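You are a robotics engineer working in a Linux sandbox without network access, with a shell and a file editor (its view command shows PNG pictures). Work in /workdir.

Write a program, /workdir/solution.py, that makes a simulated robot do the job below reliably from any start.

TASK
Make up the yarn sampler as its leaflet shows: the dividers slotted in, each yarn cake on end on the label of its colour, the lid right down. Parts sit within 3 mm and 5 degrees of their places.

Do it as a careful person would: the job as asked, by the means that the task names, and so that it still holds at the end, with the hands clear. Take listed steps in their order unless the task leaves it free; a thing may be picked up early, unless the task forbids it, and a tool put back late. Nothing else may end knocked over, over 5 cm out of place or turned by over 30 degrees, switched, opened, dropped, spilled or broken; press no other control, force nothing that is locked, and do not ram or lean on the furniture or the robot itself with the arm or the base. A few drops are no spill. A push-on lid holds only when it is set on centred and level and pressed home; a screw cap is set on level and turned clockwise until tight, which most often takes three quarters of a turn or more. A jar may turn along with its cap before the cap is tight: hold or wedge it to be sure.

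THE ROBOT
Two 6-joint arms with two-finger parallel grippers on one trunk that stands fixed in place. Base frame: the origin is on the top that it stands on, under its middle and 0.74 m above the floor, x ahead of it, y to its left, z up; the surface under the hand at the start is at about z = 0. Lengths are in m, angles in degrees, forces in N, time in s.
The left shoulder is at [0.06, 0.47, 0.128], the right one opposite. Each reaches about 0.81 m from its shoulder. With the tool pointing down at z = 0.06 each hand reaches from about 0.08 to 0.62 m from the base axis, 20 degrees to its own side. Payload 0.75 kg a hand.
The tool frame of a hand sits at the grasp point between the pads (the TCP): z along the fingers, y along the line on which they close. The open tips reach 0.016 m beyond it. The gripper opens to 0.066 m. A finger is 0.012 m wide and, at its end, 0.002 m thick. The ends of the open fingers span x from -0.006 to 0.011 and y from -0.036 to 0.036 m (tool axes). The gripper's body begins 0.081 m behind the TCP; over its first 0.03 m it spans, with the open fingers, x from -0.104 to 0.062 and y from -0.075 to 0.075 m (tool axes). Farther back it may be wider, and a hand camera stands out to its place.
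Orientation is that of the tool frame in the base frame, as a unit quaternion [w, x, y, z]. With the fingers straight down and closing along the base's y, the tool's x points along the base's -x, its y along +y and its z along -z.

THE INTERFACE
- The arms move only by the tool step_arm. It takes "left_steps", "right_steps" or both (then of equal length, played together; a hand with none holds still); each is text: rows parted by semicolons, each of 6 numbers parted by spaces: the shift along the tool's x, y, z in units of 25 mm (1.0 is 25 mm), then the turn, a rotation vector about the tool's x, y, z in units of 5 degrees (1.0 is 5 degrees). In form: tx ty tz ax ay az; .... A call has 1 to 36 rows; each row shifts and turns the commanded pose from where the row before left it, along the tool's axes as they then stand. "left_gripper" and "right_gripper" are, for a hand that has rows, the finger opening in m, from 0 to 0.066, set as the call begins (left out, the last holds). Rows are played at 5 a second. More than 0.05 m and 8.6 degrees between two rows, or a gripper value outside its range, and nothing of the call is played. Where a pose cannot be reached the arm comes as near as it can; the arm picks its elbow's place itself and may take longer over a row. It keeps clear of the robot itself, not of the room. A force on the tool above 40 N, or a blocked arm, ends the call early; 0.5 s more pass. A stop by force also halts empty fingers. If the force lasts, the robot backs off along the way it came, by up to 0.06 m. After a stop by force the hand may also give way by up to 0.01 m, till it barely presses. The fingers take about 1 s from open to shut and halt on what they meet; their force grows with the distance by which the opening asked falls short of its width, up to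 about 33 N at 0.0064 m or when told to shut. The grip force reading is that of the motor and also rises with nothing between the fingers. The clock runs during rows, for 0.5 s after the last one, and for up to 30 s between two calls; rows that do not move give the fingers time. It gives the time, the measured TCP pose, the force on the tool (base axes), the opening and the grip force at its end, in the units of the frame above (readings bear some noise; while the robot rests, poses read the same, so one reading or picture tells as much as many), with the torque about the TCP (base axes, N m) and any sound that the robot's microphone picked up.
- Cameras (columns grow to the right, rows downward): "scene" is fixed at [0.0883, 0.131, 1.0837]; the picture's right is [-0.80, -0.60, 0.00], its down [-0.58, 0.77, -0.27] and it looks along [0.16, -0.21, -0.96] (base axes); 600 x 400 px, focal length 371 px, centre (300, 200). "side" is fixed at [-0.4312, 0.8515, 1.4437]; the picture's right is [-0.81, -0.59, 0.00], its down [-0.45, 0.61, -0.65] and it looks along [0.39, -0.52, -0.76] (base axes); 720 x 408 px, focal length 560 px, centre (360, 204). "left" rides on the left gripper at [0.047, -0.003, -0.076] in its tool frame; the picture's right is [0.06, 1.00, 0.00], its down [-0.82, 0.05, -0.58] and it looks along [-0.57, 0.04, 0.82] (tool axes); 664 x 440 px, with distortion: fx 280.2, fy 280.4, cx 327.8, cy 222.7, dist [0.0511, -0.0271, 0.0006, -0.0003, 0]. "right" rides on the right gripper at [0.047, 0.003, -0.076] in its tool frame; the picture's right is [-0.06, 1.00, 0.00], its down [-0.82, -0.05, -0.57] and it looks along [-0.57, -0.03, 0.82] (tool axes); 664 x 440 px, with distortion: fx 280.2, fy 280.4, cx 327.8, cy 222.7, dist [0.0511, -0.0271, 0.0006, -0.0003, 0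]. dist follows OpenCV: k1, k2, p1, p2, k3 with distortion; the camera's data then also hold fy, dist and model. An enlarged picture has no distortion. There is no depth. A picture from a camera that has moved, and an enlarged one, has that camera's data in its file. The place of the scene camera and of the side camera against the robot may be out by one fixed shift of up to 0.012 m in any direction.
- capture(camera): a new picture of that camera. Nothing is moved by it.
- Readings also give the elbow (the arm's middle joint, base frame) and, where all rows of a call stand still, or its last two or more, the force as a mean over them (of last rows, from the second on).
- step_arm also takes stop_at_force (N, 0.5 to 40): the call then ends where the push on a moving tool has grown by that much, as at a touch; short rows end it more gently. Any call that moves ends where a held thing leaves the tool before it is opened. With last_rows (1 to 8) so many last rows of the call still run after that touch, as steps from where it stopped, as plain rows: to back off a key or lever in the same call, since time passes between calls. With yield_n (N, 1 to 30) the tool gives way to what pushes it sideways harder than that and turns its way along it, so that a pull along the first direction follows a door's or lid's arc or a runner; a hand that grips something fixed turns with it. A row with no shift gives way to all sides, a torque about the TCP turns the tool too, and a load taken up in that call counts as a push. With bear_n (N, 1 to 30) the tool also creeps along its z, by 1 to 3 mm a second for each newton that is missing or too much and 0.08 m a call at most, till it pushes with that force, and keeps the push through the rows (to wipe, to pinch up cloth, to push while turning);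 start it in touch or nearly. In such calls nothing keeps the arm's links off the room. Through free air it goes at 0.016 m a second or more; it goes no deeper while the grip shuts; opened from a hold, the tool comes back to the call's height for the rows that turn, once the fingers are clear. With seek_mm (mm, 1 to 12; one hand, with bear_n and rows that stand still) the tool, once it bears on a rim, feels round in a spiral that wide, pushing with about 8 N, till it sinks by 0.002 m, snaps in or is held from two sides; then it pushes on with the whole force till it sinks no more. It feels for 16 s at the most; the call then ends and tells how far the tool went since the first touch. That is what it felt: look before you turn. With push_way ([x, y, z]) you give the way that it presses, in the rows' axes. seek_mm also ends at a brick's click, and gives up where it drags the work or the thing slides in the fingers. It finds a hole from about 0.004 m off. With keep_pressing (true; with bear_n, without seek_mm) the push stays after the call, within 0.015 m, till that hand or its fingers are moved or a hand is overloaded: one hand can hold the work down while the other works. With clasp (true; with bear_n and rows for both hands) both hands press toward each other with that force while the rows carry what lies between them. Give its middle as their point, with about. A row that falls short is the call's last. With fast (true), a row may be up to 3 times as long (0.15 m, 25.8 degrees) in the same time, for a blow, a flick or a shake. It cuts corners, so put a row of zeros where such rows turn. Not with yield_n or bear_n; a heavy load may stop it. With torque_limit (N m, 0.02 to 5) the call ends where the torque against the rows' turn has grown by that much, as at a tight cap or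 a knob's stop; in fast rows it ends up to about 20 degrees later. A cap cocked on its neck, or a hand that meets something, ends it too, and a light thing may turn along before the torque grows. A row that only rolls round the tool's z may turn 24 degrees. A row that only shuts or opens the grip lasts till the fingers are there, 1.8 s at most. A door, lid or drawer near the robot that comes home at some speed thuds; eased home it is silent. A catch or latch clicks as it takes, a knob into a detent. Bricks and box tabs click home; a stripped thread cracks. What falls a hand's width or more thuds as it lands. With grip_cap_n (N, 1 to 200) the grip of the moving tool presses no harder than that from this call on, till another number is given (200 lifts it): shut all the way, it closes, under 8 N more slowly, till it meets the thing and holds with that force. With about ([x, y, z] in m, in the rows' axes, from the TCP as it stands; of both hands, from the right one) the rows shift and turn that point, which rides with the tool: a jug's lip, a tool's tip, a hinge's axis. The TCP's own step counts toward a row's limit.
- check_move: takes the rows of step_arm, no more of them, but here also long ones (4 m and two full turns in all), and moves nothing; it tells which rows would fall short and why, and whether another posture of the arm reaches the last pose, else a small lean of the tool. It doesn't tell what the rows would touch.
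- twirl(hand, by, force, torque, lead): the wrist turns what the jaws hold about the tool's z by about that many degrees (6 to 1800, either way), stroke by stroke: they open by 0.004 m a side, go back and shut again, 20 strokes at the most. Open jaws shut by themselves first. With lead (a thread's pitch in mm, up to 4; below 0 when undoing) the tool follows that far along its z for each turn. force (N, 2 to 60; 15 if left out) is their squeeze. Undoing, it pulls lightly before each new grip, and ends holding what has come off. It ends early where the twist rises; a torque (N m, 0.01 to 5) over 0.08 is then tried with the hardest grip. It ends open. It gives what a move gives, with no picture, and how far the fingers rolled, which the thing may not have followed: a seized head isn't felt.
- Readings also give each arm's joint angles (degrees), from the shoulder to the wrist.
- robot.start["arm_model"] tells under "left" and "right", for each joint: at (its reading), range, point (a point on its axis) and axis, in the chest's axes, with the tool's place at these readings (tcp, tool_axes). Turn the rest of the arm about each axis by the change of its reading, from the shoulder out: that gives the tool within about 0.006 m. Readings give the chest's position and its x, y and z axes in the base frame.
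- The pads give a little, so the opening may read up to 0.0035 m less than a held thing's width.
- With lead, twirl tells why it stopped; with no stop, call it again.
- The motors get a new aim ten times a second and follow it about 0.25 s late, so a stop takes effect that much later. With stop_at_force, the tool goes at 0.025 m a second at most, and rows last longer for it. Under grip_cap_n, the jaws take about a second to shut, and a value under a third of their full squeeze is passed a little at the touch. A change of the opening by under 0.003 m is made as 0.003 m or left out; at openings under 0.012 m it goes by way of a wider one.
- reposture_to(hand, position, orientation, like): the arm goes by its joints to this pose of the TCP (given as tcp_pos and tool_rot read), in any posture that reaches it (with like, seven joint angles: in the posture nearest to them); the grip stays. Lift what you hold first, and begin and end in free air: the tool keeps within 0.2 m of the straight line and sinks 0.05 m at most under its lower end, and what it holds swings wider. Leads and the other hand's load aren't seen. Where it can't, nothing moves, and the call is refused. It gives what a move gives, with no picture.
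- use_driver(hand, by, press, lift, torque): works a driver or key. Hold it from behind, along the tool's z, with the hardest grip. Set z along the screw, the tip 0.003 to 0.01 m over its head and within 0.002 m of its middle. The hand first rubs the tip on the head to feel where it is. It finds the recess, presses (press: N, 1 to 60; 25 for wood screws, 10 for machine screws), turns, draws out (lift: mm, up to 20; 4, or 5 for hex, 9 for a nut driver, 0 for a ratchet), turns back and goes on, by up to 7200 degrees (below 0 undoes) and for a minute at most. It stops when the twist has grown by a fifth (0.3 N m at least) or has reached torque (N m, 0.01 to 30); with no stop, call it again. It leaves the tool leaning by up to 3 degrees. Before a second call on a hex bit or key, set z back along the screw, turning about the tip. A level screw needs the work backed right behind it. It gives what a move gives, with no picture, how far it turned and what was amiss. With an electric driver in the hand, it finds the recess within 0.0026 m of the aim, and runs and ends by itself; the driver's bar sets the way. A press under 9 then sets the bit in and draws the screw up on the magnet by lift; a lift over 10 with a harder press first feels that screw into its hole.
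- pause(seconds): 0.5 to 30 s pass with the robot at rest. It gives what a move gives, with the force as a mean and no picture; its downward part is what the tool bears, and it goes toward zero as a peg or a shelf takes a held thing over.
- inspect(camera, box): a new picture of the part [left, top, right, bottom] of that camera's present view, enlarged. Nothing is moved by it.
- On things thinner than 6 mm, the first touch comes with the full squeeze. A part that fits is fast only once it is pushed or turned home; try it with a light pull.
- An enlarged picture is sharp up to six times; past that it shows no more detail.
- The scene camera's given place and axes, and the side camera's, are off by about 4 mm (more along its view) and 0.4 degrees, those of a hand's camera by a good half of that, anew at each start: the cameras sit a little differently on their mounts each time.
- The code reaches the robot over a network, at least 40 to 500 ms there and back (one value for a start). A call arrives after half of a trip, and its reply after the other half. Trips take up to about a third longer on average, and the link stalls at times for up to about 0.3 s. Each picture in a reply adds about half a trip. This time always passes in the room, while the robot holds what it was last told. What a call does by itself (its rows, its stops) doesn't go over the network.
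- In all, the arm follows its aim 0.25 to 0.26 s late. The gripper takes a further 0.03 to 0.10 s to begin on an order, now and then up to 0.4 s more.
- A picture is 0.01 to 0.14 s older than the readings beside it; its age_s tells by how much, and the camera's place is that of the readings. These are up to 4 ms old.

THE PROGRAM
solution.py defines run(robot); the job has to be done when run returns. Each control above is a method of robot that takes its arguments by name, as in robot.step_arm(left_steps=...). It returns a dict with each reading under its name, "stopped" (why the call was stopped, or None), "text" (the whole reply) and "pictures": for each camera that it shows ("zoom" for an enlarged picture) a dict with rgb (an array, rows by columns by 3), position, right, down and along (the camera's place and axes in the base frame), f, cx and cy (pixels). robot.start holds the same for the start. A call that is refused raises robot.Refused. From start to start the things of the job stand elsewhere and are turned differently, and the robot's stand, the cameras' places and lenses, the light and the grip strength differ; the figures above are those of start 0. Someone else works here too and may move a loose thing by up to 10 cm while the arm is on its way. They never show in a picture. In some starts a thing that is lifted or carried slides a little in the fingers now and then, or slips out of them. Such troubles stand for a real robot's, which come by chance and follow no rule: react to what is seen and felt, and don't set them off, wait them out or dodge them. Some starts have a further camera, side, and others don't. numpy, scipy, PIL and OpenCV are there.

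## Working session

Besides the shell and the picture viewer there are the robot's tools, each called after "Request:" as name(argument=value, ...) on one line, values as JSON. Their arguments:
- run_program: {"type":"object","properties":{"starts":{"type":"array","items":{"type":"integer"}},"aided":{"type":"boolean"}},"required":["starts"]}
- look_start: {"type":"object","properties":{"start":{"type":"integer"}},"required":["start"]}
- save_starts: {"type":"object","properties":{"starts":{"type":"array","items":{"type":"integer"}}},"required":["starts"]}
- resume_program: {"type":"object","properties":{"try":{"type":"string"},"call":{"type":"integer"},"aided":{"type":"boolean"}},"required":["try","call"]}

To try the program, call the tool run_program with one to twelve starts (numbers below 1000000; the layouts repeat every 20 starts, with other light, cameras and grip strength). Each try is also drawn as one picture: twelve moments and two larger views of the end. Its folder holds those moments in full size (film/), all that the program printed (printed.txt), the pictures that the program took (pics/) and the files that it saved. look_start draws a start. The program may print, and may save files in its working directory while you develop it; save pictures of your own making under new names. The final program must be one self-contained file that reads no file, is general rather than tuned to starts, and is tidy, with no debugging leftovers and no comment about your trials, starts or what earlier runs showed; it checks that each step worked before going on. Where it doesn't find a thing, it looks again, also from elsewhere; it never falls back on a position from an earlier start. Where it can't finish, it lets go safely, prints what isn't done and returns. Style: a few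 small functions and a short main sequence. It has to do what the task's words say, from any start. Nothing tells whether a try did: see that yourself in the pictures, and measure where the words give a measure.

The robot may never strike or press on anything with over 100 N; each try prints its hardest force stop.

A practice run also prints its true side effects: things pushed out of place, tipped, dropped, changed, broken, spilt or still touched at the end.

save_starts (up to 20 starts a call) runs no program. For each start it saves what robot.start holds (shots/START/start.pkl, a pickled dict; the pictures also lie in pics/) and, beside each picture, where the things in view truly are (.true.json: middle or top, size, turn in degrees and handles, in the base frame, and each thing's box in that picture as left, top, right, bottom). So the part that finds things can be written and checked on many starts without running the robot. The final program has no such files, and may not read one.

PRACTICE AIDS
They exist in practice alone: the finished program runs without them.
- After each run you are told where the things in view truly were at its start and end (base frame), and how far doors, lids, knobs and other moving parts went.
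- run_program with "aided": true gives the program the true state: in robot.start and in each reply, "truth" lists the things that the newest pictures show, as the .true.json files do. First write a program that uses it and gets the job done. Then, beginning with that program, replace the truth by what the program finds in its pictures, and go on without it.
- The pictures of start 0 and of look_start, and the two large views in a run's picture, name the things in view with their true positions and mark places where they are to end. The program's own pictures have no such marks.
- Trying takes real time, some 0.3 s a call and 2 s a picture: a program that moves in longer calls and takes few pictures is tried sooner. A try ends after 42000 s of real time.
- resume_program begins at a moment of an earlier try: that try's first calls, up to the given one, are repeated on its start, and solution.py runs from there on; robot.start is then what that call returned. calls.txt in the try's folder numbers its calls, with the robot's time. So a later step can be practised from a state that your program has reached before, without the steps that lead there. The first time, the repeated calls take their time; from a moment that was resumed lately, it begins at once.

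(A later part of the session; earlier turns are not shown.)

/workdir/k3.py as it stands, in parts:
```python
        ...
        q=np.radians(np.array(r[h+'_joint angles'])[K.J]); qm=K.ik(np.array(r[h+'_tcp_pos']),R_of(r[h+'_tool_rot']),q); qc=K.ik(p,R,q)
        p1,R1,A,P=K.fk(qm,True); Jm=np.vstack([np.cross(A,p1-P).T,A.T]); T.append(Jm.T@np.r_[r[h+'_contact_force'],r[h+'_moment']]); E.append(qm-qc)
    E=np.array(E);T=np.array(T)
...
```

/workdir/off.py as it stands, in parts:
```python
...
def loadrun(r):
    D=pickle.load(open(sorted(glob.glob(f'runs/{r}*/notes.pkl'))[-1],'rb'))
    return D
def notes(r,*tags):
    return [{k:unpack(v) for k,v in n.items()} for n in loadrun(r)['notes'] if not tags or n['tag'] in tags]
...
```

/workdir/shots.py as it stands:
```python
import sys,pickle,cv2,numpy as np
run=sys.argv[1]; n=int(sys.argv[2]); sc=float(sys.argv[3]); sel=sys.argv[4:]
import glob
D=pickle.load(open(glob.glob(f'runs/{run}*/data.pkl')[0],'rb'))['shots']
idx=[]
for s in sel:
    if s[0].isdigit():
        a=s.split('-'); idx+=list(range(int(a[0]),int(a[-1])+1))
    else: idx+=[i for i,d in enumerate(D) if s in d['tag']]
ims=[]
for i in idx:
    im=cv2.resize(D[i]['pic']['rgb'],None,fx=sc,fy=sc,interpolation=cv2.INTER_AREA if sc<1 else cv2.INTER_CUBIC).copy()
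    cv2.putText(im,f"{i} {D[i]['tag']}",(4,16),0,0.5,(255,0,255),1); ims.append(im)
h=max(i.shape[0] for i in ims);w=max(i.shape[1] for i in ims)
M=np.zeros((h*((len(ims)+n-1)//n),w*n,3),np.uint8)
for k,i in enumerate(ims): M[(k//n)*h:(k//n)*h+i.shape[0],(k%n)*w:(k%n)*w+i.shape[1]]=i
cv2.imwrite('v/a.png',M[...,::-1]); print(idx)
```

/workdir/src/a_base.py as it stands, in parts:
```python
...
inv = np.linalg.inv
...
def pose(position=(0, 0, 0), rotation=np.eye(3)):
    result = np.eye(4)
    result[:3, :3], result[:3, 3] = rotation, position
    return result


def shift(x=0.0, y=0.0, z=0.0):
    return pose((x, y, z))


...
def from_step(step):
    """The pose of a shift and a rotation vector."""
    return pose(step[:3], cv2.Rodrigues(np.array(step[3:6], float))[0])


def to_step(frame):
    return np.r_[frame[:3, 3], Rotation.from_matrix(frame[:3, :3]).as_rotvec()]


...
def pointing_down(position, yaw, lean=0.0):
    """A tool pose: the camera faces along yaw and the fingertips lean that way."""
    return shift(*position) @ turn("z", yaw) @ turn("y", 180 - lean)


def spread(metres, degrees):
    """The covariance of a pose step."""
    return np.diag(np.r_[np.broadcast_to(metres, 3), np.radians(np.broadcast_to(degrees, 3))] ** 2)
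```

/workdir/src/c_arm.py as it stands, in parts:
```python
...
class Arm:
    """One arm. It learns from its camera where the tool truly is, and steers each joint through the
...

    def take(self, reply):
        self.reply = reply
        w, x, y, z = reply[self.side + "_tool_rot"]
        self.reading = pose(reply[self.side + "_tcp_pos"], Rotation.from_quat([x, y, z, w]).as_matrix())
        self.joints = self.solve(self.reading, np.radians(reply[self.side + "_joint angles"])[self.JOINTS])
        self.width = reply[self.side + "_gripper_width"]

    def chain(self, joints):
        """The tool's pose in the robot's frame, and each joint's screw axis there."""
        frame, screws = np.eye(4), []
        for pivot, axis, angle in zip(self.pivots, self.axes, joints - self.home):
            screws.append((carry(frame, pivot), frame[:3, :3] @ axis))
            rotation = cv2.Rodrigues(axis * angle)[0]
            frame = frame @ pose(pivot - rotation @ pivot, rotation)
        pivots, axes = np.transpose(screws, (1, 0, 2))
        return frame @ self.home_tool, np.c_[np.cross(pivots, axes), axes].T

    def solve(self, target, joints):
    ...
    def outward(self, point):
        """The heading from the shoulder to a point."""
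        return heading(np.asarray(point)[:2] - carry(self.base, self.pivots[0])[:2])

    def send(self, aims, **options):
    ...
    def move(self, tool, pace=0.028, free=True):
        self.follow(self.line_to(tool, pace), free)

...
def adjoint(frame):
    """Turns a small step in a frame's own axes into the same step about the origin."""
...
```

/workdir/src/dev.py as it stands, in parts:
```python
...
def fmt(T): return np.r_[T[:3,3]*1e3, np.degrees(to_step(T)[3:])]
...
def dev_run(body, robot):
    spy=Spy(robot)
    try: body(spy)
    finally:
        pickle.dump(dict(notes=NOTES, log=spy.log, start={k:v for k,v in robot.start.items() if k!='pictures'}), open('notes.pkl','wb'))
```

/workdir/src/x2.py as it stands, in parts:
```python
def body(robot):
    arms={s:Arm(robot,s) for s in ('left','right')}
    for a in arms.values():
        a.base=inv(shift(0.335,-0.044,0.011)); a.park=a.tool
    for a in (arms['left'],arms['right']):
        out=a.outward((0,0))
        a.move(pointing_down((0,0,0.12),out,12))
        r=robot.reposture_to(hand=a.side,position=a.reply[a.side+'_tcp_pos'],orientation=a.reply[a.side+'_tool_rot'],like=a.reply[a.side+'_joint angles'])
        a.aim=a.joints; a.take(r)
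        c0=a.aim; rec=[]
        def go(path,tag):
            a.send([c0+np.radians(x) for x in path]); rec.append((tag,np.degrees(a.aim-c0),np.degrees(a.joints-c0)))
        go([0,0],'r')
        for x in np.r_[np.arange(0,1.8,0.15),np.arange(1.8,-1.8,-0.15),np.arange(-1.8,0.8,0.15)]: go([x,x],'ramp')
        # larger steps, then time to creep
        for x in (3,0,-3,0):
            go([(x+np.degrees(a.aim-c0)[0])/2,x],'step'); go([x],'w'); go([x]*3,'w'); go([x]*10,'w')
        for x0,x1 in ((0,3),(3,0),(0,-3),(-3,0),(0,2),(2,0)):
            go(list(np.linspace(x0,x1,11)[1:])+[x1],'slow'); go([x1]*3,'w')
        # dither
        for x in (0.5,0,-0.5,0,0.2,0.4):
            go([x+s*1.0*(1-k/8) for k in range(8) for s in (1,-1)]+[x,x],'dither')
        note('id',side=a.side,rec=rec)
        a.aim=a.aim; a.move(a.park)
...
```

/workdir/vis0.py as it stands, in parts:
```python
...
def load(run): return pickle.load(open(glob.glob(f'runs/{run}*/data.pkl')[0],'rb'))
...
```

View /workdir/v/a.png

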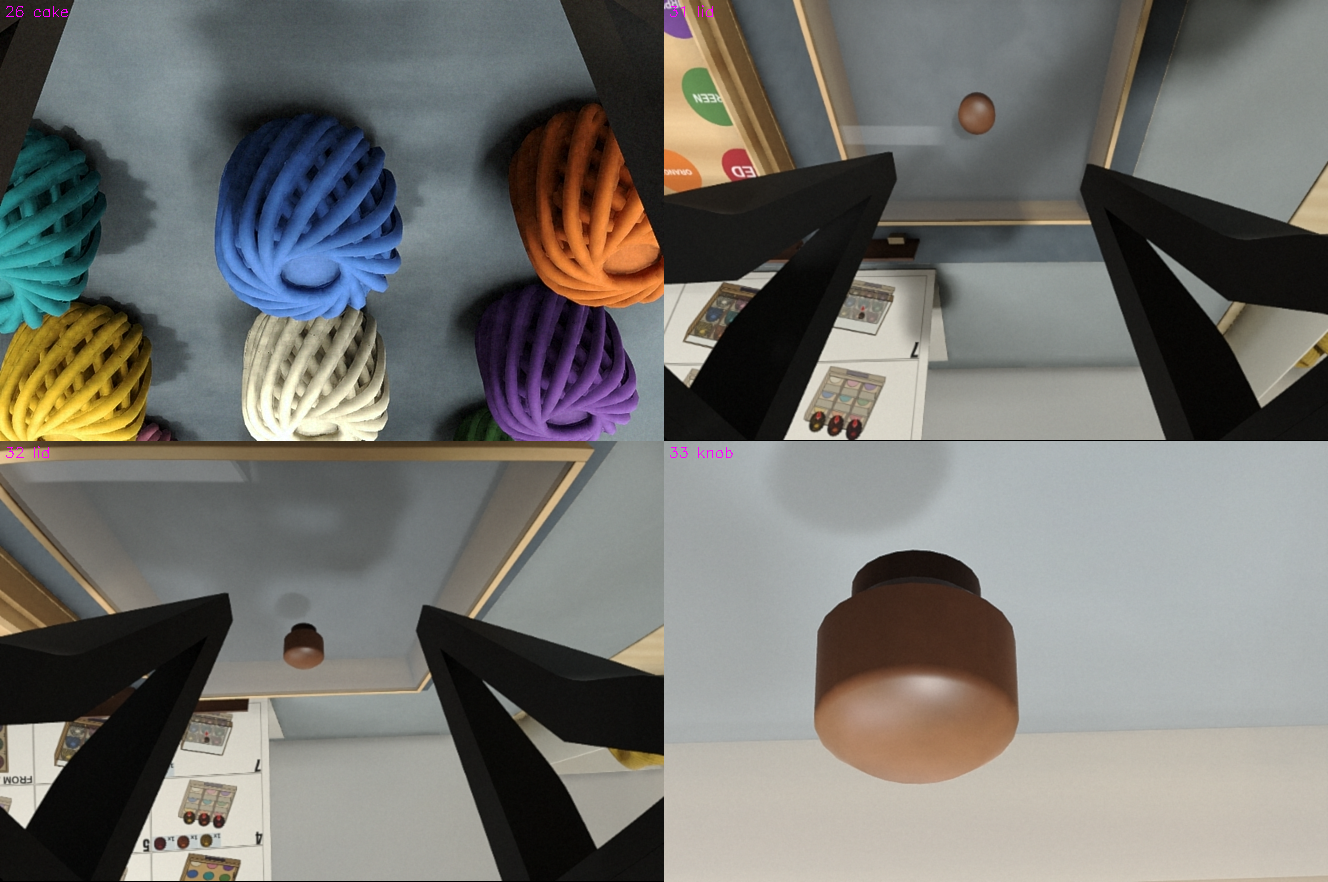

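```bash
cd /workdir && python shots.py 004 3 0.7 11 12 14 15 19 23 7 10 16
```

```text
[11, 12, 14, 15, 19, 23, 7, 10, 16]
```

View /workdir/v/a.png

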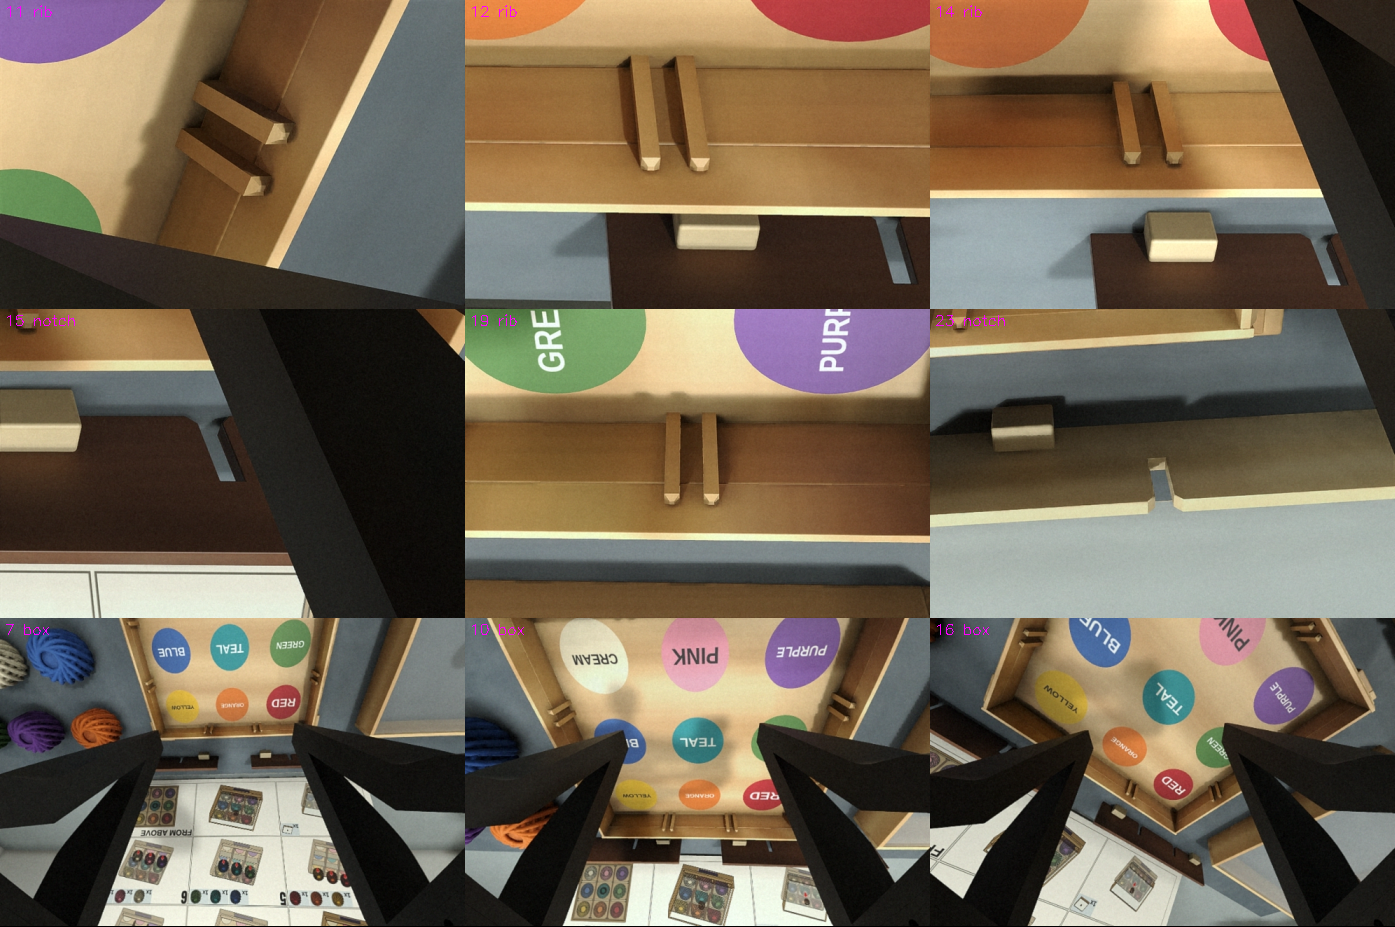

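```bash
cd /workdir && cat > t3.py <<'E'
exec(open('off.py').read())
for n in notes('007','id'):
    print(n['side'])
    for tag,c,m in n['rec'][:32]+n['rec'][-34:]:
        print(tag.ljust(6),'%5.2f'%c[0],m-c)
    break
E
python t3.py; head -c 1500 runs/007_start19/calls.txt
```

```text
left
r       0.00 [ 0.08  0.68  0.2  -0.08  0.11 -0.01]
ramp    0.00 [ 0.05  0.76  0.1  -0.02  0.22 -0.04]
ramp    0.15 [-0.08  0.74  0.33 -0.11  0.34 -0.21]
ramp    0.30 [-0.24  0.62  1.02  0.04 -0.19 -0.39]
ramp    0.45 [-0.15  0.57  0.67 -0.12  0.01 -0.31]
ramp    0.60 [-0.24  0.31  0.93  0.04 -0.35 -0.52]
ramp    0.75 [-0.22  0.51  0.71 -0.2   0.21 -0.58]
ramp    0.90 [-0.33  0.42  0.81 -0.07 -0.18 -0.11]
ramp    1.05 [-0.22  0.69  0.88 -0.15  0.05 -0.11]
ramp    1.20 [-0.27  0.68  1.08 -0.25 -0.49 -0.1 ]
ramp    1.35 [-0.37  0.6   0.86 -0.1  -0.16 -0.23]
ramp    1.50 [-0.39  0.38  1.05  0.12 -0.42 -0.29]
ramp    1.65 [-0.18  0.31  0.99 -0.29 -0.44 -0.15]
ramp    1.80 [-0.38  0.43  0.98  0.02 -0.08 -0.4 ]
ramp    1.65 [-0.19  0.55  1.36 -0.04 -0.68 -0.19]
ramp    1.50 [-0.    0.74  1.43 -0.15 -0.46  0.02]
ramp    1.35 [ 0.1   0.74  1.49  0.05 -0.64  0.12]
ramp    1.20 [ 0.23  1.02  0.73  0.15 -0.23  0.2 ]
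ramp    1.05 [0.33 1.14 0.73 0.2  0.16 0.41]
ramp    0.90 [ 0.31  1.23  0.92  0.12 -0.05  0.41]
ramp    0.75 [ 0.4   1.37  1.04 -0.14  0.13  0.6 ]
ramp    0.60 [ 0.3   1.51  0.67 -0.14  0.1   0.45]
ramp    0.45 [ 0.26  1.64  0.89 -0.08 -0.41  0.53]
ramp    0.30 [ 0.22  1.7   1.1  -0.03 -0.42  0.49]
ramp    0.15 [ 0.18  1.85  1.01  0.09 -0.14  0.45]
ramp    0.00 [ 0.36  1.94  0.77 -0.18  0.19  0.25]
ramp   -0.15 [0.3  2.02 0.16 0.1  0.44 0.17]
ramp   -0.30 [0.24 2.04 0.56 0.14 0.01 0.07]
ramp   -0.45 [ 0.21  1.99  0.86  0.22 -0.4   0.15]
ramp   -0.60 [ 0.15  2.09  0.93 -0.02 -0.15  0.12]
ramp   -0.75 [ 0.19  2.03  0.75  0.2  -0.28  0.15]
ramp   -0.90 [0.19 2.15 0.8  0.33 0.15 0.25]
step    3.00 [-0.09  0.13  0.84 -0.21 -0.66 -0.33]
w       3.00 [-0.08  0.22  0.83 -0.11 -0.4  -0.23]
w       3.00 [-0.07  0.36  0.65 -0.14 -0.2  -0.2 ]
w       3.00 [-0.07  0.35  0.81 -0.08 -0.24 -0.31]
step    0.00 [-0.12  1.96  1.96  0.2  -0.43  0.42]
w       0.00 [-0.17  2.    1.59  0.1  -0.31  0.12]
w       0.00 [-0.14  1.92  1.64  0.04 -0.37  0.16]
w       0.00 [-0.16  1.78  1.7   0.08 -0.45  0.13]
step   -3.00 [ 0.07  1.7   2.22 -0.   -0.27  0.48]
w      -3.00 [ 0.04  1.84  1.53  0.13 -0.04  0.25]
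w      -3.00 [ 0.04  1.74  1.62  0.16 -0.18  0.35]
w      -3.00 [ 0.06  1.69  1.51 -0.   -0.07  0.38]
step    0.00 [-0.02 -0.03  1.01 -0.27 -0.13 -0.35]
w       0.00 [-0.03 -0.2   1.49 -0.27 -0.44 -0.35]
w       0.00 [-0.04 -0.09  1.33 -0.22 -0.3  -0.21]
w       0.00 [-0.01 -0.13  1.47 -0.22 -0.39 -0.18]
slow    3.00 [-0.32  0.42  0.45 -0.2  -0.14 -0.6 ]
w       3.00 [-0.3   0.37  0.59 -0.2  -0.23 -0.59]
slow    0.00 [0.22 2.13 0.99 0.01 0.08 0.26]
w       0.00 [ 0.23  2.07  1.01 -0.05  0.02  0.27]
slow   -3.00 [ 0.16  1.97  0.83  0.02 -0.18  0.04]
w      -3.00 [ 0.14  1.94  0.8   0.03 -0.13  0.02]
slow    0.00 [-0.19  0.48  0.12 -0.17  0.19 -0.12]
w       0.00 [-0.19  0.59  0.03 -0.11  0.27 -0.12]
slow    2.00 [-0.34  0.8   0.29 -0.18  0.3  -0.19]
w       2.00 [-0.33  0.82  0.28 -0.18  0.3  -0.18]
slow    0.00 [ 0.15  2.07  0.78 -0.15  0.31  0.36]
w       0.00 [ 0.13  1.93  0.94 -0.11  0.13  0.34]
dither  0.50 [-0.01  1.45  0.68 -0.26  0.21  0.01]
dither  0.00 [-0.02  1.11  1.29 -0.   -0.39  0.06]
dither -0.50 [-0.12  1.19  1.72  0.04 -0.56  0.  ]
dither  0.00 [-0.03  0.6   1.77 -0.14 -0.81  0.06]
dither  0.20 [ 0.22  0.9   1.01 -0.31 -0.33  0.37]
dither  0.40 [ 0.04  0.49  0.81 -0.32 -0.02  0.07]
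1 7.0 s step_arm
2 8.1 s reposture_to
3 9.3 s step_arm
4 10.6 s step_arm
5 11.8 s step_arm
6 13.1 s step_arm
7 14.5 s step_arm
8 15.9 s step_arm
9 17.2 s step_arm
10 18.4 s step_arm
11 19.7 s step_arm
12 20.9 s step_arm
13 22.2 s step_arm
14 23.4 s step_arm
15 24.7 s step_arm
16 26.0 s step_arm
17 27.2 s step_arm
18 28.5 s step_arm
19 29.8 s step_arm
20 31.1 s step_arm
21 32.3 s step_arm
22 33.6 s step_arm
23 34.9 s step_arm
24 36.3 s step_arm
25 37.6 s step_arm
26 38.9 s step_arm
27 40.2 s step_arm
28 41.5 s step_arm
29 42.8 s step_arm
30 44.2 s step_arm
31 45.5 s step_arm
32 46.8 s step_arm
33 48.2 s step_arm
34 49.4 s step_arm
35 50.7 s step_arm
36 52.0 s step_arm
37 53.3 s step_arm
38 54.5 s step_arm
39 55.9 s step_arm
40 57.2 s step_arm
41 58.5 s step_arm
42 59.8 s step_arm
43 61.1 s step_arm
44 62.4 s step_arm
45 63.8 s step_arm
46 65.1 s step_arm
47 66.4 s step_arm
48 67.7 s step_arm
49 69.2 s step_arm
50 70.5 s step_arm
51 71.7 s step_arm
52 73.0 s step_arm
53 74.2 s step_arm
54 75.5 s step_arm
55 76.8 s step_arm
56 78.1 s step_arm
57 79.5 s step_arm
58 80.7 s step_arm
59 81.8 s step_arm
60 83.3 s step_arm
61 86.1 s step_arm
62 87.5 s step_arm
63 88.5 s step_arm
64 89.9 s step_arm
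65 92.8 s step_arm
66 94.1 s step_arm
67 95.2 s step_arm
68 96.7 s step_arm
69 99.6 s step_arm
70 100.9 s step_arm
71 101.9 s step_arm
72 103.4 s step_arm
73 106.4 s step_arm
74 109.4 s step_arm
75 110.9 s step_arm
76 114.0 s step_arm
77 115.5 s step_arm
78 118.7 s step_arm
79 120.1 s step_a
```

```bash
cd /workdir && cat > t3.py <<'E'
exec(open('off.py').read())
D=loadrun('007')
side='left'
cmd=None
for i,(name,kw,r) in enumerate(D['log'][:100]):
    w,x,y,z=r[side+'_tool_rot']; T=pose(r[side+'_tcp_pos'],Rotation.from_quat([x,y,z,w]).as_matrix())
    if name=='reposture_to':
        w,x,y,z=kw['orientation']; cmd=pose(kw['position'],Rotation.from_quat([x,y,z,w]).as_matrix()); c0=cmd
    elif cmd is not None:
        rows=kw[side+'_steps'].split(';')
        for row in rows:
            cmd=cmd@from_step(np.array(row.split(),float)*np.repeat([0.025,np.radians(5)],3))
        if i<36 or i>66: print(i,len(rows),(cmd[:3,3]-c0[:3,3])*1e3,(T[:3,3]-cmd[:3,3])*1e3,np.degrees(Rotation.from_matrix(T[:3,:3]@cmd[:3,:3].T).as_rotvec()),r[side+'_joint angles'],r[side+'_contact_force'])
E
python t3.py
```

```text
2 2 [0. 0. 0.] [-1.   0.8 -8.1] [ 0.91  0.39 -0.08] [62.0, 43.0, 0.0, 46.5, -0.9, 81.1, 0.0] [-2.2, 3.7, 1.4]
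3 2 [0. 0. 0.] [-1.   0.9 -8.4] [ 0.97  0.49 -0.09] [62.0, 43.0, 0.0, 46.5, -0.9, 81.1, 0.0] [-1.8, 3.0, 0.2]
4 2 [-2.28 -0.05 -2.5 ] [-0.12  2.75 -9.6 ] [ 1.31  0.53 -0.13] [62.0, 43.2, 0.0, 46.8, -0.8, 81.4, 0.0] [-4.1, 8.3, -0.8]
5 2 [-4.57 -0.08 -4.99] [  0.57   3.78 -12.01] [ 1.29  0.66 -0.15] [62.0, 43.2, 0.0, 47.6, -0.5, 81.1, 0.0] [-0.9, 2.8, 0.3]
6 2 [-6.86 -0.09 -7.46] [ 0.56  3.19 -9.64] [ 1.19  0.43 -0.15] [62.3, 43.3, 0.0, 47.6, -0.5, 81.3, 0.2] [1.2, -2.2, 1.9]
7 2 [-9.15 -0.08 -9.93] [ 1.05  2.98 -8.27] [ 0.8   0.38 -0.27] [62.3, 43.3, 0.0, 47.7, -0.2, 81.3, 0.2] [1.3, -2.0, 2.5]
8 2 [-11.45  -0.05 -12.38] [ 0.95  4.35 -9.22] [ 1.39  0.41 -0.37] [62.5, 43.5, 0.0, 47.9, -0.2, 81.8, 0.3] [-5.4, 11.2, -1.7]
9 2 [-13.76  -0.01 -14.82] [ 2.06  3.81 -8.68] [0.96 0.4  0.22] [62.5, 43.7, 0.0, 47.8, 0.1, 81.8, 0.8] [-2.9, 6.4, 0.0]
10 2 [-16.06   0.06 -17.25] [  0.76   4.54 -11.85] [1.51 0.59 0.11] [62.7, 44.1, 0.0, 48.1, 0.1, 82.1, 1.0] [-6.5, 12.7, -1.7]
11 2 [-18.37   0.14 -19.66] [  1.97   3.96 -12.64] [1.25 0.34 0.16] [62.9, 44.1, 0.0, 48.7, 0.1, 81.6, 1.2] [4.6, -6.2, 2.0]
12 2 [-20.68   0.24 -22.06] [  2.28   4.46 -10.74] [1.21 0.48 0.14] [62.9, 44.1, 0.0, 48.7, 0.5, 81.9, 1.2] [0.5, 1.9, 1.3]
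13 2 [-23.     0.36 -24.45] [ 1.9   3.94 -9.55] [0.87 0.54 0.11] [63.1, 44.2, 0.0, 48.9, 0.8, 81.9, 1.3] [2.1, -2.9, 2.3]
14 2 [-25.32   0.5  -26.83] [ 1.42  3.3  -8.37] [0.89 0.11 0.02] [63.4, 44.2, 0.0, 49.1, 0.6, 82.0, 1.5] [1.7, -2.0, 2.4]
15 2 [-27.64   0.66 -29.19] [ 1.64  4.94 -9.61] [ 1.19  0.58 -0.01] [63.4, 44.4, 0.0, 49.4, 1.0, 82.4, 1.5] [-3.3, 7.4, 0.0]
16 2 [-25.32   0.5  -26.83] [  0.42   3.7  -12.77] [1.13 0.5  0.01] [63.4, 44.5, 0.0, 49.3, 0.8, 81.9, 1.5] [2.6, -5.6, 2.0]
17 2 [-23.     0.36 -24.45] [ -1.4    4.04 -15.15] [1.6  0.63 0.02] [63.4, 44.5, 0.0, 49.3, 0.6, 81.9, 1.5] [-0.2, -0.1, 0.4]
18 2 [-20.68   0.24 -22.06] [ -2.72   2.86 -15.44] [1.39 0.77 0.03] [63.4, 44.5, 0.0, 49.0, 0.6, 81.8, 1.5] [0.0, -0.9, 0.4]
19 2 [-18.37   0.14 -19.66] [ -3.63   0.96 -14.24] [ 1.29  0.84 -0.02] [63.4, 44.5, 0.0, 48.4, 0.6, 81.8, 1.5] [2.2, -6.2, 2.1]
20 2 [-16.06   0.06 -17.25] [ -5.34   1.64 -15.55] [1.71 1.14 0.08] [63.3, 44.4, 0.0, 48.2, 0.5, 82.1, 1.5] [-5.6, 9.3, -2.9]
21 2 [-13.76  -0.01 -14.82] [ -4.84   1.81 -17.48] [1.79 1.11 0.1 ] [63.2, 44.4, 0.0, 48.2, 0.2, 81.8, 1.4] [0.8, -1.0, -0.9]
22 2 [-11.45  -0.05 -12.38] [ -5.35   2.75 -19.72] [2.29 1.1  0.19] [63.1, 44.4, 0.0, 48.2, -0.2, 81.8, 1.3] [-0.9, 0.4, -2.5]
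23 2 [-9.15 -0.08 -9.93] [ -3.85   1.88 -19.07] [2.06 0.98 0.15] [62.8, 44.4, 0.0, 47.7, -0.3, 81.6, 1.1] [3.2, -5.9, 0.3]
24 2 [-6.86 -0.09 -7.46] [ -3.24   1.09 -21.44] [1.88 0.97 0.25] [62.6, 44.4, 0.0, 47.7, -0.4, 81.0, 1.0] [6.0, -12.6, 1.0]
25 2 [-4.57 -0.08 -4.99] [ -3.33   1.78 -23.21] [2.08 1.14 0.26] [62.4, 44.3, 0.0, 47.7, -0.5, 80.9, 0.8] [4.1, -9.0, 0.2]
26 2 [-2.28 -0.05 -2.5 ] [ -3.62   2.35 -24.5 ] [2.34 1.41 0.27] [62.3, 44.3, 0.0, 47.5, -0.5, 81.0, 0.7] [1.6, -3.4, -2.0]
27 2 [ 0. -0. -0.] [ -4.5   2.1 -24.2] [ 2.63  1.23 -0.1 ] [62.2, 44.2, 0.0, 47.1, -0.9, 81.1, 0.2] [-2.0, 3.3, -3.5]
28 2 [2.28 0.07 2.51] [ -4.18   0.73 -21.71] [ 2.25  1.35 -0.12] [62.1, 44.2, 0.0, 46.3, -0.9, 81.3, 0.1] [0.8, -3.0, -1.7]
29 2 [4.55 0.15 5.04] [ -3.75   0.75 -24.04] [ 2.22  1.37 -0.17] [61.9, 44.2, 0.0, 46.3, -1.0, 80.9, -0.1] [4.5, -9.8, 0.4]
30 2 [6.82 0.26 7.57] [ -3.42   0.34 -25.07] [ 2.03  1.38 -0.07] [61.7, 43.9, 0.0, 46.6, -1.0, 80.3, -0.3] [6.1, -11.9, 0.4]
31 2 [ 9.08  0.38 10.12] [ -2.68   1.92 -26.72] [ 2.51  1.38 -0.03] [61.5, 43.8, 0.0, 46.6, -1.4, 80.2, -0.4] [5.4, -10.4, -0.3]
32 2 [11.34  0.53 12.68] [ -3.14   0.27 -24.98] [ 2.07  1.4  -0.05] [61.4, 43.6, 0.0, 46.2, -1.4, 80.0, -0.5] [5.5, -11.4, 0.8]
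33 2 [13.59  0.69 15.25] [ -4.29   1.41 -26.85] [2.52 1.82 0.05] [61.2, 43.6, 0.0, 46.2, -1.4, 80.2, -0.6] [0.7, -1.9, -2.9]
34 2 [15.84  0.88 17.83] [ -3.44   0.62 -26.03] [2.41 1.52 0.08] [61.1, 43.4, 0.0, 46.0, -1.7, 79.8, -0.7] [5.1, -11.6, 0.0]
35 2 [18.08  1.08 20.43] [ -3.98   1.02 -27.73] [2.72 1.48 0.06] [61.1, 43.3, 0.0, 46.0, -2.1, 79.7, -0.7] [2.9, -7.3, -1.2]
67 3 [44.44  5.02 52.43] [ -2.34   2.08 -28.13] [2.56 1.86 0.27] [59.0, 41.0, 0.0, 45.1, -3.8, 77.7, -2.6] [0.5, -1.5, -2.4]
68 10 [44.44  5.02 52.43] [ -2.14   2.28 -27.03] [2.6  1.7  0.29] [59.0, 40.9, 0.0, 45.0, -3.8, 77.7, -2.6] [0.9, -1.5, -2.4]
69 2 [ 0. -0.  0.] [-0.4  3.1 -5.5] [ 0.9   0.11 -0.32] [61.9, 42.2, 0.0, 47.5, -1.0, 80.7, -0.4] [1.3, -2.8, 2.4]
70 1 [ 0. -0.  0.] [-0.6  3.6 -6.4] [ 0.9   0.11 -0.32] [61.9, 42.2, 0.0, 47.6, -1.0, 80.7, -0.2] [-2.7, 3.6, 0.9]
71 3 [ 0. -0.  0.] [-0.6  3.6 -6.7] [ 0.96  0.23 -0.17] [61.9, 42.2, 0.0, 47.6, -1.0, 80.7, -0.2] [-1.7, 4.3, 1.1]
72 10 [ 0. -0.  0.] [-0.9  3.6 -7. ] [ 0.96  0.23 -0.17] [61.9, 42.2, 0.0, 47.7, -1.0, 80.7, -0.2] [-2.7, 4.9, 0.4]
73 11 [-46.29   2.56 -47.64] [ 2.69  3.14 -6.46] [ 0.73  0.11 -0.29] [64.7, 45.7, 0.0, 49.9, 2.0, 83.7, 2.5] [-1.0, 3.2, 2.0]
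74 3 [-46.29   2.56 -47.64] [ 2.49  3.24 -6.76] [ 0.73  0.11 -0.29] [64.7, 45.7, 0.0, 49.9, 2.0, 83.7, 2.5] [0.1, 3.4, 1.6]
75 11 [ 0. -0.  0.] [ -4.1   2.9 -27.3] [2.8  1.54 0.04] [62.2, 44.5, 0.0, 47.2, -0.8, 81.1, 0.3] [2.8, -7.6, -1.8]
76 3 [ 0. -0.  0.] [ -3.9   2.8 -26.8] [2.74 1.44 0.04] [62.2, 44.5, 0.0, 47.2, -0.8, 81.1, 0.3] [3.0, -7.8, -0.9]
77 11 [44.44  5.02 52.43] [ -1.74  -0.42 -25.63] [ 2.22  1.37 -0.13] [59.1, 41.3, 0.0, 44.0, -3.8, 77.9, -2.9] [6.5, -11.8, 1.9]
78 3 [44.44  5.02 52.43] [ -1.64  -0.22 -25.23] [ 2.22  1.37 -0.13] [59.1, 41.3, 0.0, 44.1, -3.8, 77.9, -2.9] [6.1, -12.2, 1.3]
79 11 [ 0. -0. -0.] [ 1.7  2.2 -5.7] [0.79 0.21 0.08] [61.8, 42.9, 0.0, 46.3, -1.0, 81.2, 0.0] [-0.6, 2.6, 2.5]
80 3 [ 0. -0. -0.] [ 1.5  2.1 -6.3] [0.85 0.3  0.08] [61.8, 42.9, 0.0, 46.3, -1.0, 81.2, 0.0] [-1.1, 3.2, 2.3]
81 11 [-30.74   0.89 -32.32] [ 2.34  4.21 -9.58] [1.33 0.45 0.13] [63.6, 45.1, 0.0, 48.7, 1.0, 83.2, 1.8] [-5.1, 10.6, -1.3]
82 3 [-30.74   0.89 -32.32] [ 2.24  4.11 -9.68] [1.33 0.45 0.13] [63.6, 45.1, 0.0, 48.7, 1.0, 83.2, 1.8] [-3.3, 9.5, 0.3]
83 11 [ 0. -0. -0.] [ -3.    3.5 -25.6] [2.83 1.4  0.21] [62.1, 44.3, 0.0, 47.3, -0.9, 81.1, 0.4] [2.7, -6.6, -1.5]
84 3 [ 0. -0. -0.] [ -2.9   3.4 -25.1] [2.67 1.36 0.2 ] [62.1, 44.2, 0.0, 47.3, -0.9, 81.0, 0.4] [2.7, -6.8, -1.0]
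85 18 [-7.62 -0.09 -8.29] [ -0.88   3.79 -18.61] [2.2  0.86 0.01] [62.4, 44.2, 0.0, 47.7, -0.5, 81.5, 0.6] [-3.6, 6.3, -2.1]
86 18 [ 0. -0. -0.] [ -1.4   3.1 -18.5] [1.77 0.95 0.07] [61.9, 43.4, 0.0, 47.6, -0.9, 80.5, 0.1] [-0.8, 1.4, -2.4]
87 18 [7.57 0.3  8.42] [ -0.97   4.1  -21.92] [2.05 1.17 0.11] [61.3, 43.0, 0.0, 47.6, -1.2, 79.8, -0.5] [4.4, -9.3, -1.0]
88 18 [ 0. -0. -0.] [ -0.9   3.4 -15.9] [1.43 0.62 0.08] [61.9, 43.0, 0.0, 48.0, -0.9, 80.2, 0.1] [-0.2, -0.1, 0.0]
89 18 [-3.04 -0.06 -3.33] [ -2.26   1.76 -14.77] [1.51 0.51 0.14] [62.3, 43.4, 0.0, 47.5, -0.8, 80.8, 0.5] [3.5, -5.2, 2.7]
90 18 [-6.1  -0.09 -6.64] [-0.7   2.89 -9.56] [1.27 0.31 0.02] [62.4, 43.2, 0.0, 47.5, -0.7, 81.3, 0.6] [0.1, 0.5, 0.8]
91 31 [ 59.01 512.37 179.27] [-1.61 -1.97 -6.57] [ 0.11  0.84 -0.06] [-0.2, -2.8, 0.0, 80.8, 0.9, 103.3, -0.5] [-6.5, -1.3, -5.1]Traceback (most recent call last):
  File "/workdir/t3.py", line 10, in <module>
    rows=kw[side+'_steps'].split(';')
         ~~^^^^^^^^^^^^^^^
KeyError: 'left_steps'
```

```bash
cd /workdir && cat > t3.py <<'E'
exec(open('off.py').read())
D=loadrun('007')
class R: pass
robot=R(); robot.start=pickle.load(open('shots/19/start.pkl','rb'))
for side in ('left','right'):
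  a=Arm(robot,side); cmd=None; rec=[]
  for i,(name,kw,r) in enumerate(D['log']):
    if name=='reposture_to' and kw['hand']==side:
        w,x,y,z=kw['orientation']; cmd=pose(kw['position'],Rotation.from_quat([x,y,z,w]).as_matrix())
    elif cmd is not None and side+'_steps' in kw:
        for row in kw[side+'_steps'].split(';'):
            cmd=cmd@from_step(np.array(row.split(),float)*np.repeat([0.025,np.radians(5)],3))
        rec.append((cmd,np.array(r[side+'_joint angles'])[Arm.JOINTS]))
  rec=rec[:55]
  for q in (0,0.0005,0.001,0.002):
   for qq in (0,0.001,0.002,0.005,0.01):
    L=[]
    for cmd,j in rec:
        p=np.round(cmd[:3,3]/q)*q if q else cmd[:3,3]
        Q=Rotation.from_matrix(cmd[:3,:3]).as_quat(); Q=np.round(Q/qq)*qq if qq else Q
        L.append(j-np.degrees(a.solve(pose(p,Rotation.from_quat(Q).as_matrix()),np.radians(j))))
    L=np.array(L); print(side,q,qq,np.diff(L,axis=0).std(0))
  print(np.array([np.r_[c[:3,3]*1e3,j] for c,j in rec[:16]]))
E
python t3.py
```

```text
left 0 0 [0.11 0.14 0.26 0.16 0.33 0.12]
left 0 0.001 [0.11 0.15 0.29 0.16 0.34 0.14]
left 0 0.002 [0.11 0.16 0.3  0.19 0.38 0.14]
left 0 0.005 [0.13 0.29 0.54 0.26 0.59 0.21]
left 0 0.01 [0.17 0.55 1.09 0.48 1.   0.26]
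left 0.0005 0 [0.12 0.14 0.26 0.16 0.33 0.12]
left 0.0005 0.001 [0.12 0.15 0.3  0.16 0.34 0.14]
left 0.0005 0.002 [0.12 0.16 0.29 0.19 0.38 0.14]
left 0.0005 0.005 [0.14 0.31 0.58 0.26 0.6  0.21]
left 0.0005 0.01 [0.17 0.54 1.08 0.47 0.99 0.25]
left 0.001 0 [0.11 0.19 0.36 0.16 0.39 0.13]
left 0.001 0.001 [0.11 0.2  0.38 0.16 0.39 0.14]
left 0.001 0.002 [0.11 0.22 0.41 0.19 0.44 0.14]
left 0.001 0.005 [0.12 0.32 0.62 0.26 0.65 0.21]
left 0.001 0.01 [0.17 0.57 1.12 0.47 1.02 0.27]
left 0.002 0 [0.12 0.23 0.41 0.15 0.36 0.14]
left 0.002 0.001 [0.12 0.22 0.41 0.16 0.36 0.16]
left 0.002 0.002 [0.12 0.23 0.42 0.19 0.4  0.16]
left 0.002 0.005 [0.15 0.3  0.54 0.26 0.56 0.23]
left 0.002 0.01 [0.17 0.55 1.09 0.47 1.   0.26]
[[336.3  -42.4  120.6   62.    43.    46.5   -0.9   81.1    0.  ]
 [336.3  -42.4  120.6   62.    43.    46.5   -0.9   81.1    0.  ]
 [334.02 -42.45 118.1   62.    43.2   46.8   -0.8   81.4    0.  ]
 [331.73 -42.48 115.61  62.    43.2   47.6   -0.5   81.1    0.  ]
 [329.44 -42.49 113.14  62.3   43.3   47.6   -0.5   81.3    0.2 ]
 [327.15 -42.48 110.67  62.3   43.3   47.7   -0.2   81.3    0.2 ]
 [324.85 -42.45 108.22  62.5   43.5   47.9   -0.2   81.8    0.3 ]
 [322.54 -42.41 105.78  62.5   43.7   47.8    0.1   81.8    0.8 ]
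 [320.24 -42.34 103.35  62.7   44.1   48.1    0.1   82.1    1.  ]
 [317.93 -42.26 100.94  62.9   44.1   48.7    0.1   81.6    1.2 ]
 [315.62 -42.16  98.54  62.9   44.1   48.7    0.5   81.9    1.2 ]
 [313.3  -42.04  96.15  63.1   44.2   48.9    0.8   81.9    1.3 ]
 [310.98 -41.9   93.77  63.4   44.2   49.1    0.6   82.     1.5 ]
 [308.66 -41.74  91.41  63.4   44.4   49.4    1.    82.4    1.5 ]
 [310.98 -41.9   93.77  63.4   44.5   49.3    0.8   81.9    1.5 ]
 [313.3  -42.04  96.15  63.4   44.5   49.3    0.6   81.9    1.5 ]]
right 0 0 [0.1  0.14 0.17 0.13 0.22 0.14]
right 0 0.001 [0.1  0.14 0.19 0.14 0.24 0.15]
right 0 0.002 [0.11 0.15 0.19 0.16 0.24 0.17]
right 0 0.005 [0.13 0.19 0.34 0.25 0.42 0.24]
right 0 0.01 [0.17 0.32 0.55 0.45 0.74 0.42]
right 0.0005 0 [0.11 0.14 0.17 0.13 0.22 0.15]
right 0.0005 0.001 [0.11 0.14 0.2  0.14 0.24 0.16]
right 0.0005 0.002 [0.12 0.15 0.19 0.16 0.24 0.18]
right 0.0005 0.005 [0.14 0.19 0.33 0.25 0.41 0.25]
right 0.0005 0.01 [0.18 0.33 0.57 0.45 0.76 0.43]
right 0.001 0 [0.11 0.15 0.21 0.13 0.23 0.15]
right 0.001 0.001 [0.11 0.15 0.24 0.14 0.26 0.16]
right 0.001 0.002 [0.11 0.15 0.23 0.15 0.26 0.17]
right 0.001 0.005 [0.14 0.19 0.35 0.25 0.42 0.25]
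right 0.001 0.01 [0.17 0.33 0.55 0.45 0.73 0.43]
right 0.002 0 [0.12 0.19 0.22 0.13 0.25 0.15]
right 0.002 0.001 [0.12 0.19 0.24 0.14 0.26 0.16]
right 0.002 0.002 [0.12 0.19 0.22 0.15 0.25 0.16]
right 0.002 0.005 [0.16 0.25 0.4  0.25 0.45 0.26]
right 0.002 0.01 [0.18 0.35 0.53 0.45 0.72 0.42]
[[335.9  -45.   124.1   57.4   24.1   77.8   -0.9   67.8    0.3 ]
 [335.9  -45.   124.1   57.4   24.1   77.8   -0.9   67.8    0.3 ]
 [333.74 -45.03 121.8   57.4   24.2   78.2   -0.7   67.8    0.3 ]
 [331.57 -45.08 119.52  57.4   24.3   78.3   -0.7   68.     0.3 ]
 [329.4  -45.15 117.25  57.5   24.4   78.5   -0.6   68.1    0.5 ]
 [327.22 -45.24 114.99  57.6   24.6   78.7   -0.4   68.2    0.7 ]
 [325.04 -45.34 112.74  57.9   24.8   78.7   -0.3   68.3    1.  ]
 [322.85 -45.46 110.51  58.    25.    78.7   -0.3   68.7    1.3 ]
 [320.66 -45.6  108.3   58.2   25.    79.    -0.1   68.7    1.6 ]
 [318.47 -45.75 106.09  58.3   25.    79.4    0.2   68.6    1.6 ]
 [316.27 -45.92 103.9   58.4   25.3   79.4    0.2   68.9    1.6 ]
 [314.07 -46.11 101.73  58.5   25.5   79.8    0.4   69.     1.8 ]
 [311.87 -46.32  99.56  58.6   25.5   79.8    0.5   69.1    2.  ]
 [309.66 -46.54  97.42  59.    25.8   79.9    0.6   69.6    2.3 ]
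 [311.87 -46.32  99.56  59.    25.9   79.9    0.6   69.7    2.3 ]
 [314.07 -46.11 101.73  59.    25.9   79.9    0.6   69.4    1.7 ]]
```

```bash
cd /workdir && cat > t3.py <<'E'
exec(open('off.py').read())
D=loadrun('005')
class R: pass
robot=R(); robot.start=D['start']; robot.start['pictures']=pickle.load(open('shots/19/start.pkl','rb'))['pictures']
for side in ('left','right'):
  a=Arm(robot,side); E=[];J=[]
  for i,(name,kw,r) in enumerate(D['log']):
    if side+'_steps' in kw:
        a.take(r); j=np.radians(r[side+'_joint angles'])[Arm.JOINTS]
        T=a.chain(j)[0]; E.append(np.r_[(T[:3,3]-a.reading[:3,3])*1e3,fmt(inv(a.reading)@T)[3:]]); J.append(np.degrees(a.joints-j))
  print(side,np.mean(E,0),np.std(E,0),'\n',np.mean(J,0),np.std(J,0))
  print(np.array(E)[:8])
print(robot.start['arm_model']['left'])
print({k:v for k,v in robot.start['pictures']['left'].items() if k!='rgb'})
E
python t3.py
```

```text
left [-0.06 -0.21 -0.02  0.    0.01 -0.02] [0.26 0.24 0.38 0.06 0.06 0.06] 
 [-0.02 -0.04  0.07 -0.   -0.03 -0.04] [0.04 0.05 0.1  0.06 0.08 0.06]
[[ 0.14 -0.14 -0.14 -0.06 -0.06 -0.06]
 [ 0.19 -0.13  0.44 -0.02 -0.01 -0.06]
 [ 0.28 -0.13  0.05 -0.01  0.03 -0.11]
 [-0.39 -0.69  0.48  0.09  0.02 -0.01]
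 [-0.48 -0.41 -0.34  0.06  0.09  0.07]
 [-0.57 -0.2   0.16 -0.04  0.03  0.04]
 [-0.53 -0.09 -0.15  0.06  0.06  0.04]
 [ 0.02 -0.47 -0.15  0.06  0.05  0.04]]
right [-0.07 -0.13  0.11 -0.    0.   -0.03] [0.25 0.23 0.31 0.05 0.06 0.05] 
 [ 0.    0.03 -0.03  0.   -0.    0.03] [0.04 0.05 0.07 0.06 0.07 0.06]
[[-0.05 -0.46  0.07  0.    0.01 -0.01]
 [-0.01 -0.08  0.27  0.01  0.01  0.  ]
 [-0.29 -0.14  0.21  0.06  0.14  0.01]
 [-0.29 -0.04  0.51  0.02  0.03  0.01]
 [ 0.44 -0.35  0.34 -0.   -0.03  0.07]
 [-0.01 -0.11  0.15 -0.02  0.05 -0.13]
 [ 0.24  0.17  0.46 -0.11  0.03 -0.03]
 [-0.37  0.05  0.27 -0.06 -0.04  0.  ]]
{'at': [-0.11, -2.22, 0.0, 79.46, 0.0, 103.85, -0.37], 'range': [[-175.0, 175.0], [-104.0, 70.0], [0.0, 0.0], [2.0, 178.0], [-175.0, 175.0], [-105.0, 126.0], [-175.0, 175.0]], 'point': [[0.06, 0.47, -0.048], [0.06, 0.47, 0.0], [0.06, 0.47, 0.0], [0.1079, 0.4701, 0.3021], [0.303, 0.4705, 0.3463], [0.4005, 0.4707, 0.3683], [0.3985, 0.4707, 0.2636]], 'axis': [[0.0, 0.0, -1.0], [-0.0019, 1.0, 0.0], [0.0, 0.0, 0.0], [-0.0019, 1.0, 0.0], [-0.9753, -0.0019, -0.2208], [-0.0019, 1.0, 0.0001], [0.019, 0.0, 0.9998]], 'slides': [False, False, False, False, False, False, False], 'tcp': [0.3968, 0.4707, 0.1686], 'tool_axes': [[-0.9998, 0.0037, 0.0182], [0.0037, 1.0, 0.0], [-0.0182, 0.0, -0.9998]]}
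{'position': array([0.35, 0.47, 0.37]), 'right': array([-0.06,  1.  ,  0.  ]), 'down': array([0.83, 0.05, 0.56]), 'along': array([ 0.56,  0.03, -0.83]), 'f': 280.2, 'cx': 327.8, 'cy': 222.7, 'fy': 280.4, 'dist': array([ 0.05, -0.03,  0.  , -0.  ,  0.  ]), 'model': 'radial', 'age_s': 0.051}
```

```bash
cd /workdir && python - <<'E'
import re
s=open('src/c_arm.py').read()
old=s[s.index("    def take(self, reply):"):s.index("    def chain(self")]
new='''    def take(self, reply):
        """Takes in a reply; the joint and pose readings together tell the joints better than either alone."""
        self.reply, self.width = reply, reply[self.side + "_gripper_width"]
        w, x, y, z = reply[self.side + "_tool_rot"]
        self.reading = pose(reply[self.side + "_tcp_pos"], Rotation.from_quat([x, y, z, w]).as_matrix())
        joints = np.radians(reply[self.side + "_joint angles"])[self.JOINTS]
        tool, screws = self.chain(joints)
        slopes = adjoint(inv(tool)) @ screws
        gain = slopes.T @ inv(slopes @ slopes.T + spread(0.00012, 0.06) / np.radians(0.035) ** 2)
        self.joints = joints + gain @ to_step(inv(tool) @ self.reading)

'''
s=s.replace(old,new)
open('src/c_arm.py','w').write(s)
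E
cat > src/x3.py <<'E'
def body(robot):
    arms={s:Arm(robot,s) for s in ('left','right')}
    for a in arms.values():
        a.base=inv(shift(0.335,-0.044,0.011)); a.park=a.tool
    a=arms['left']; a.move(pointing_down((0,0.5,0.25),0,0))
    a=arms['right']
    out=a.outward((0,0))
    a.move(pointing_down((0,0,0.12),out,12))
    c0=a.aim
    def go(path,tag):
        a.send([c0+np.radians(x) for x in path]); print(tag.ljust(6),np.degrees(a.aim-c0)[:1],np.degrees(a.joints-a.aim),(a.reading[:3,3]-a.chain(a.aim)[0][:3,3])*1e3)
    go([-2,-2],'r')
    for rep in range(3):
        for x in (0,0.3,0.6,0.9,1.2,1.5): go([x-0.15,x,x],'up')
        go([0,-1,-2,-2],'back')
    go([-1,0,0],'up')
    for k in range(10): go([0.002*(k+1)],'tiny')
    for k in range(10): go([0.02+0.03*(k+1)],'small')
    for k in range(6): go([0.32],'still')
def run(robot): dev_run(body,robot)
E
cat src/a_base.py src/b_view.py src/c_arm.py src/dev.py src/x3.py > solution.py; python -c "
import json
for t in json.load(open('shots/19/pics/000_scene.true.json'))['things'][13:]: print(t)"
```

```text
{'name': 'sampler lid', 'centre': [0.335, 0.221, 0.041], 'size': [0.205, 0.193, 0.059], 'yaw': -90.0, 'tilt': 0, 'foot_top_z': [0.011, 0.07], 'box': [156, 137, 247, 216]}
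{'name': 'yellow baby jumper', 'centre': [0.622, 0.741, 0.029], 'corners': [[0.533, 0.7, 0.009], [0.691, 0.631, 0.009], [0.716, 0.722, 0.01], [0.594, 0.821, 0.006]], 'top_z': 0.094, 'own_corners': [[0.58, 0.812, 0.006], [0.688, 0.631, 0.009], [0.673, 0.771, 0.008], [0.665, 0.769, 0.005]], 'lies_open': 0.21, 'neck': [0.659, 0.798, 0.019], 'box': [0, 44, 65, 100]}
{'name': 'finishing basket', 'centre': [0.625, 0.725, 0.04], 'size': [0.3, 0.23, 0.08], 'yaw': -90.0, 'tilt': 0, 'foot_top_z': [0.0, 0.08], 'box': [0, 23, 87, 116]}
```

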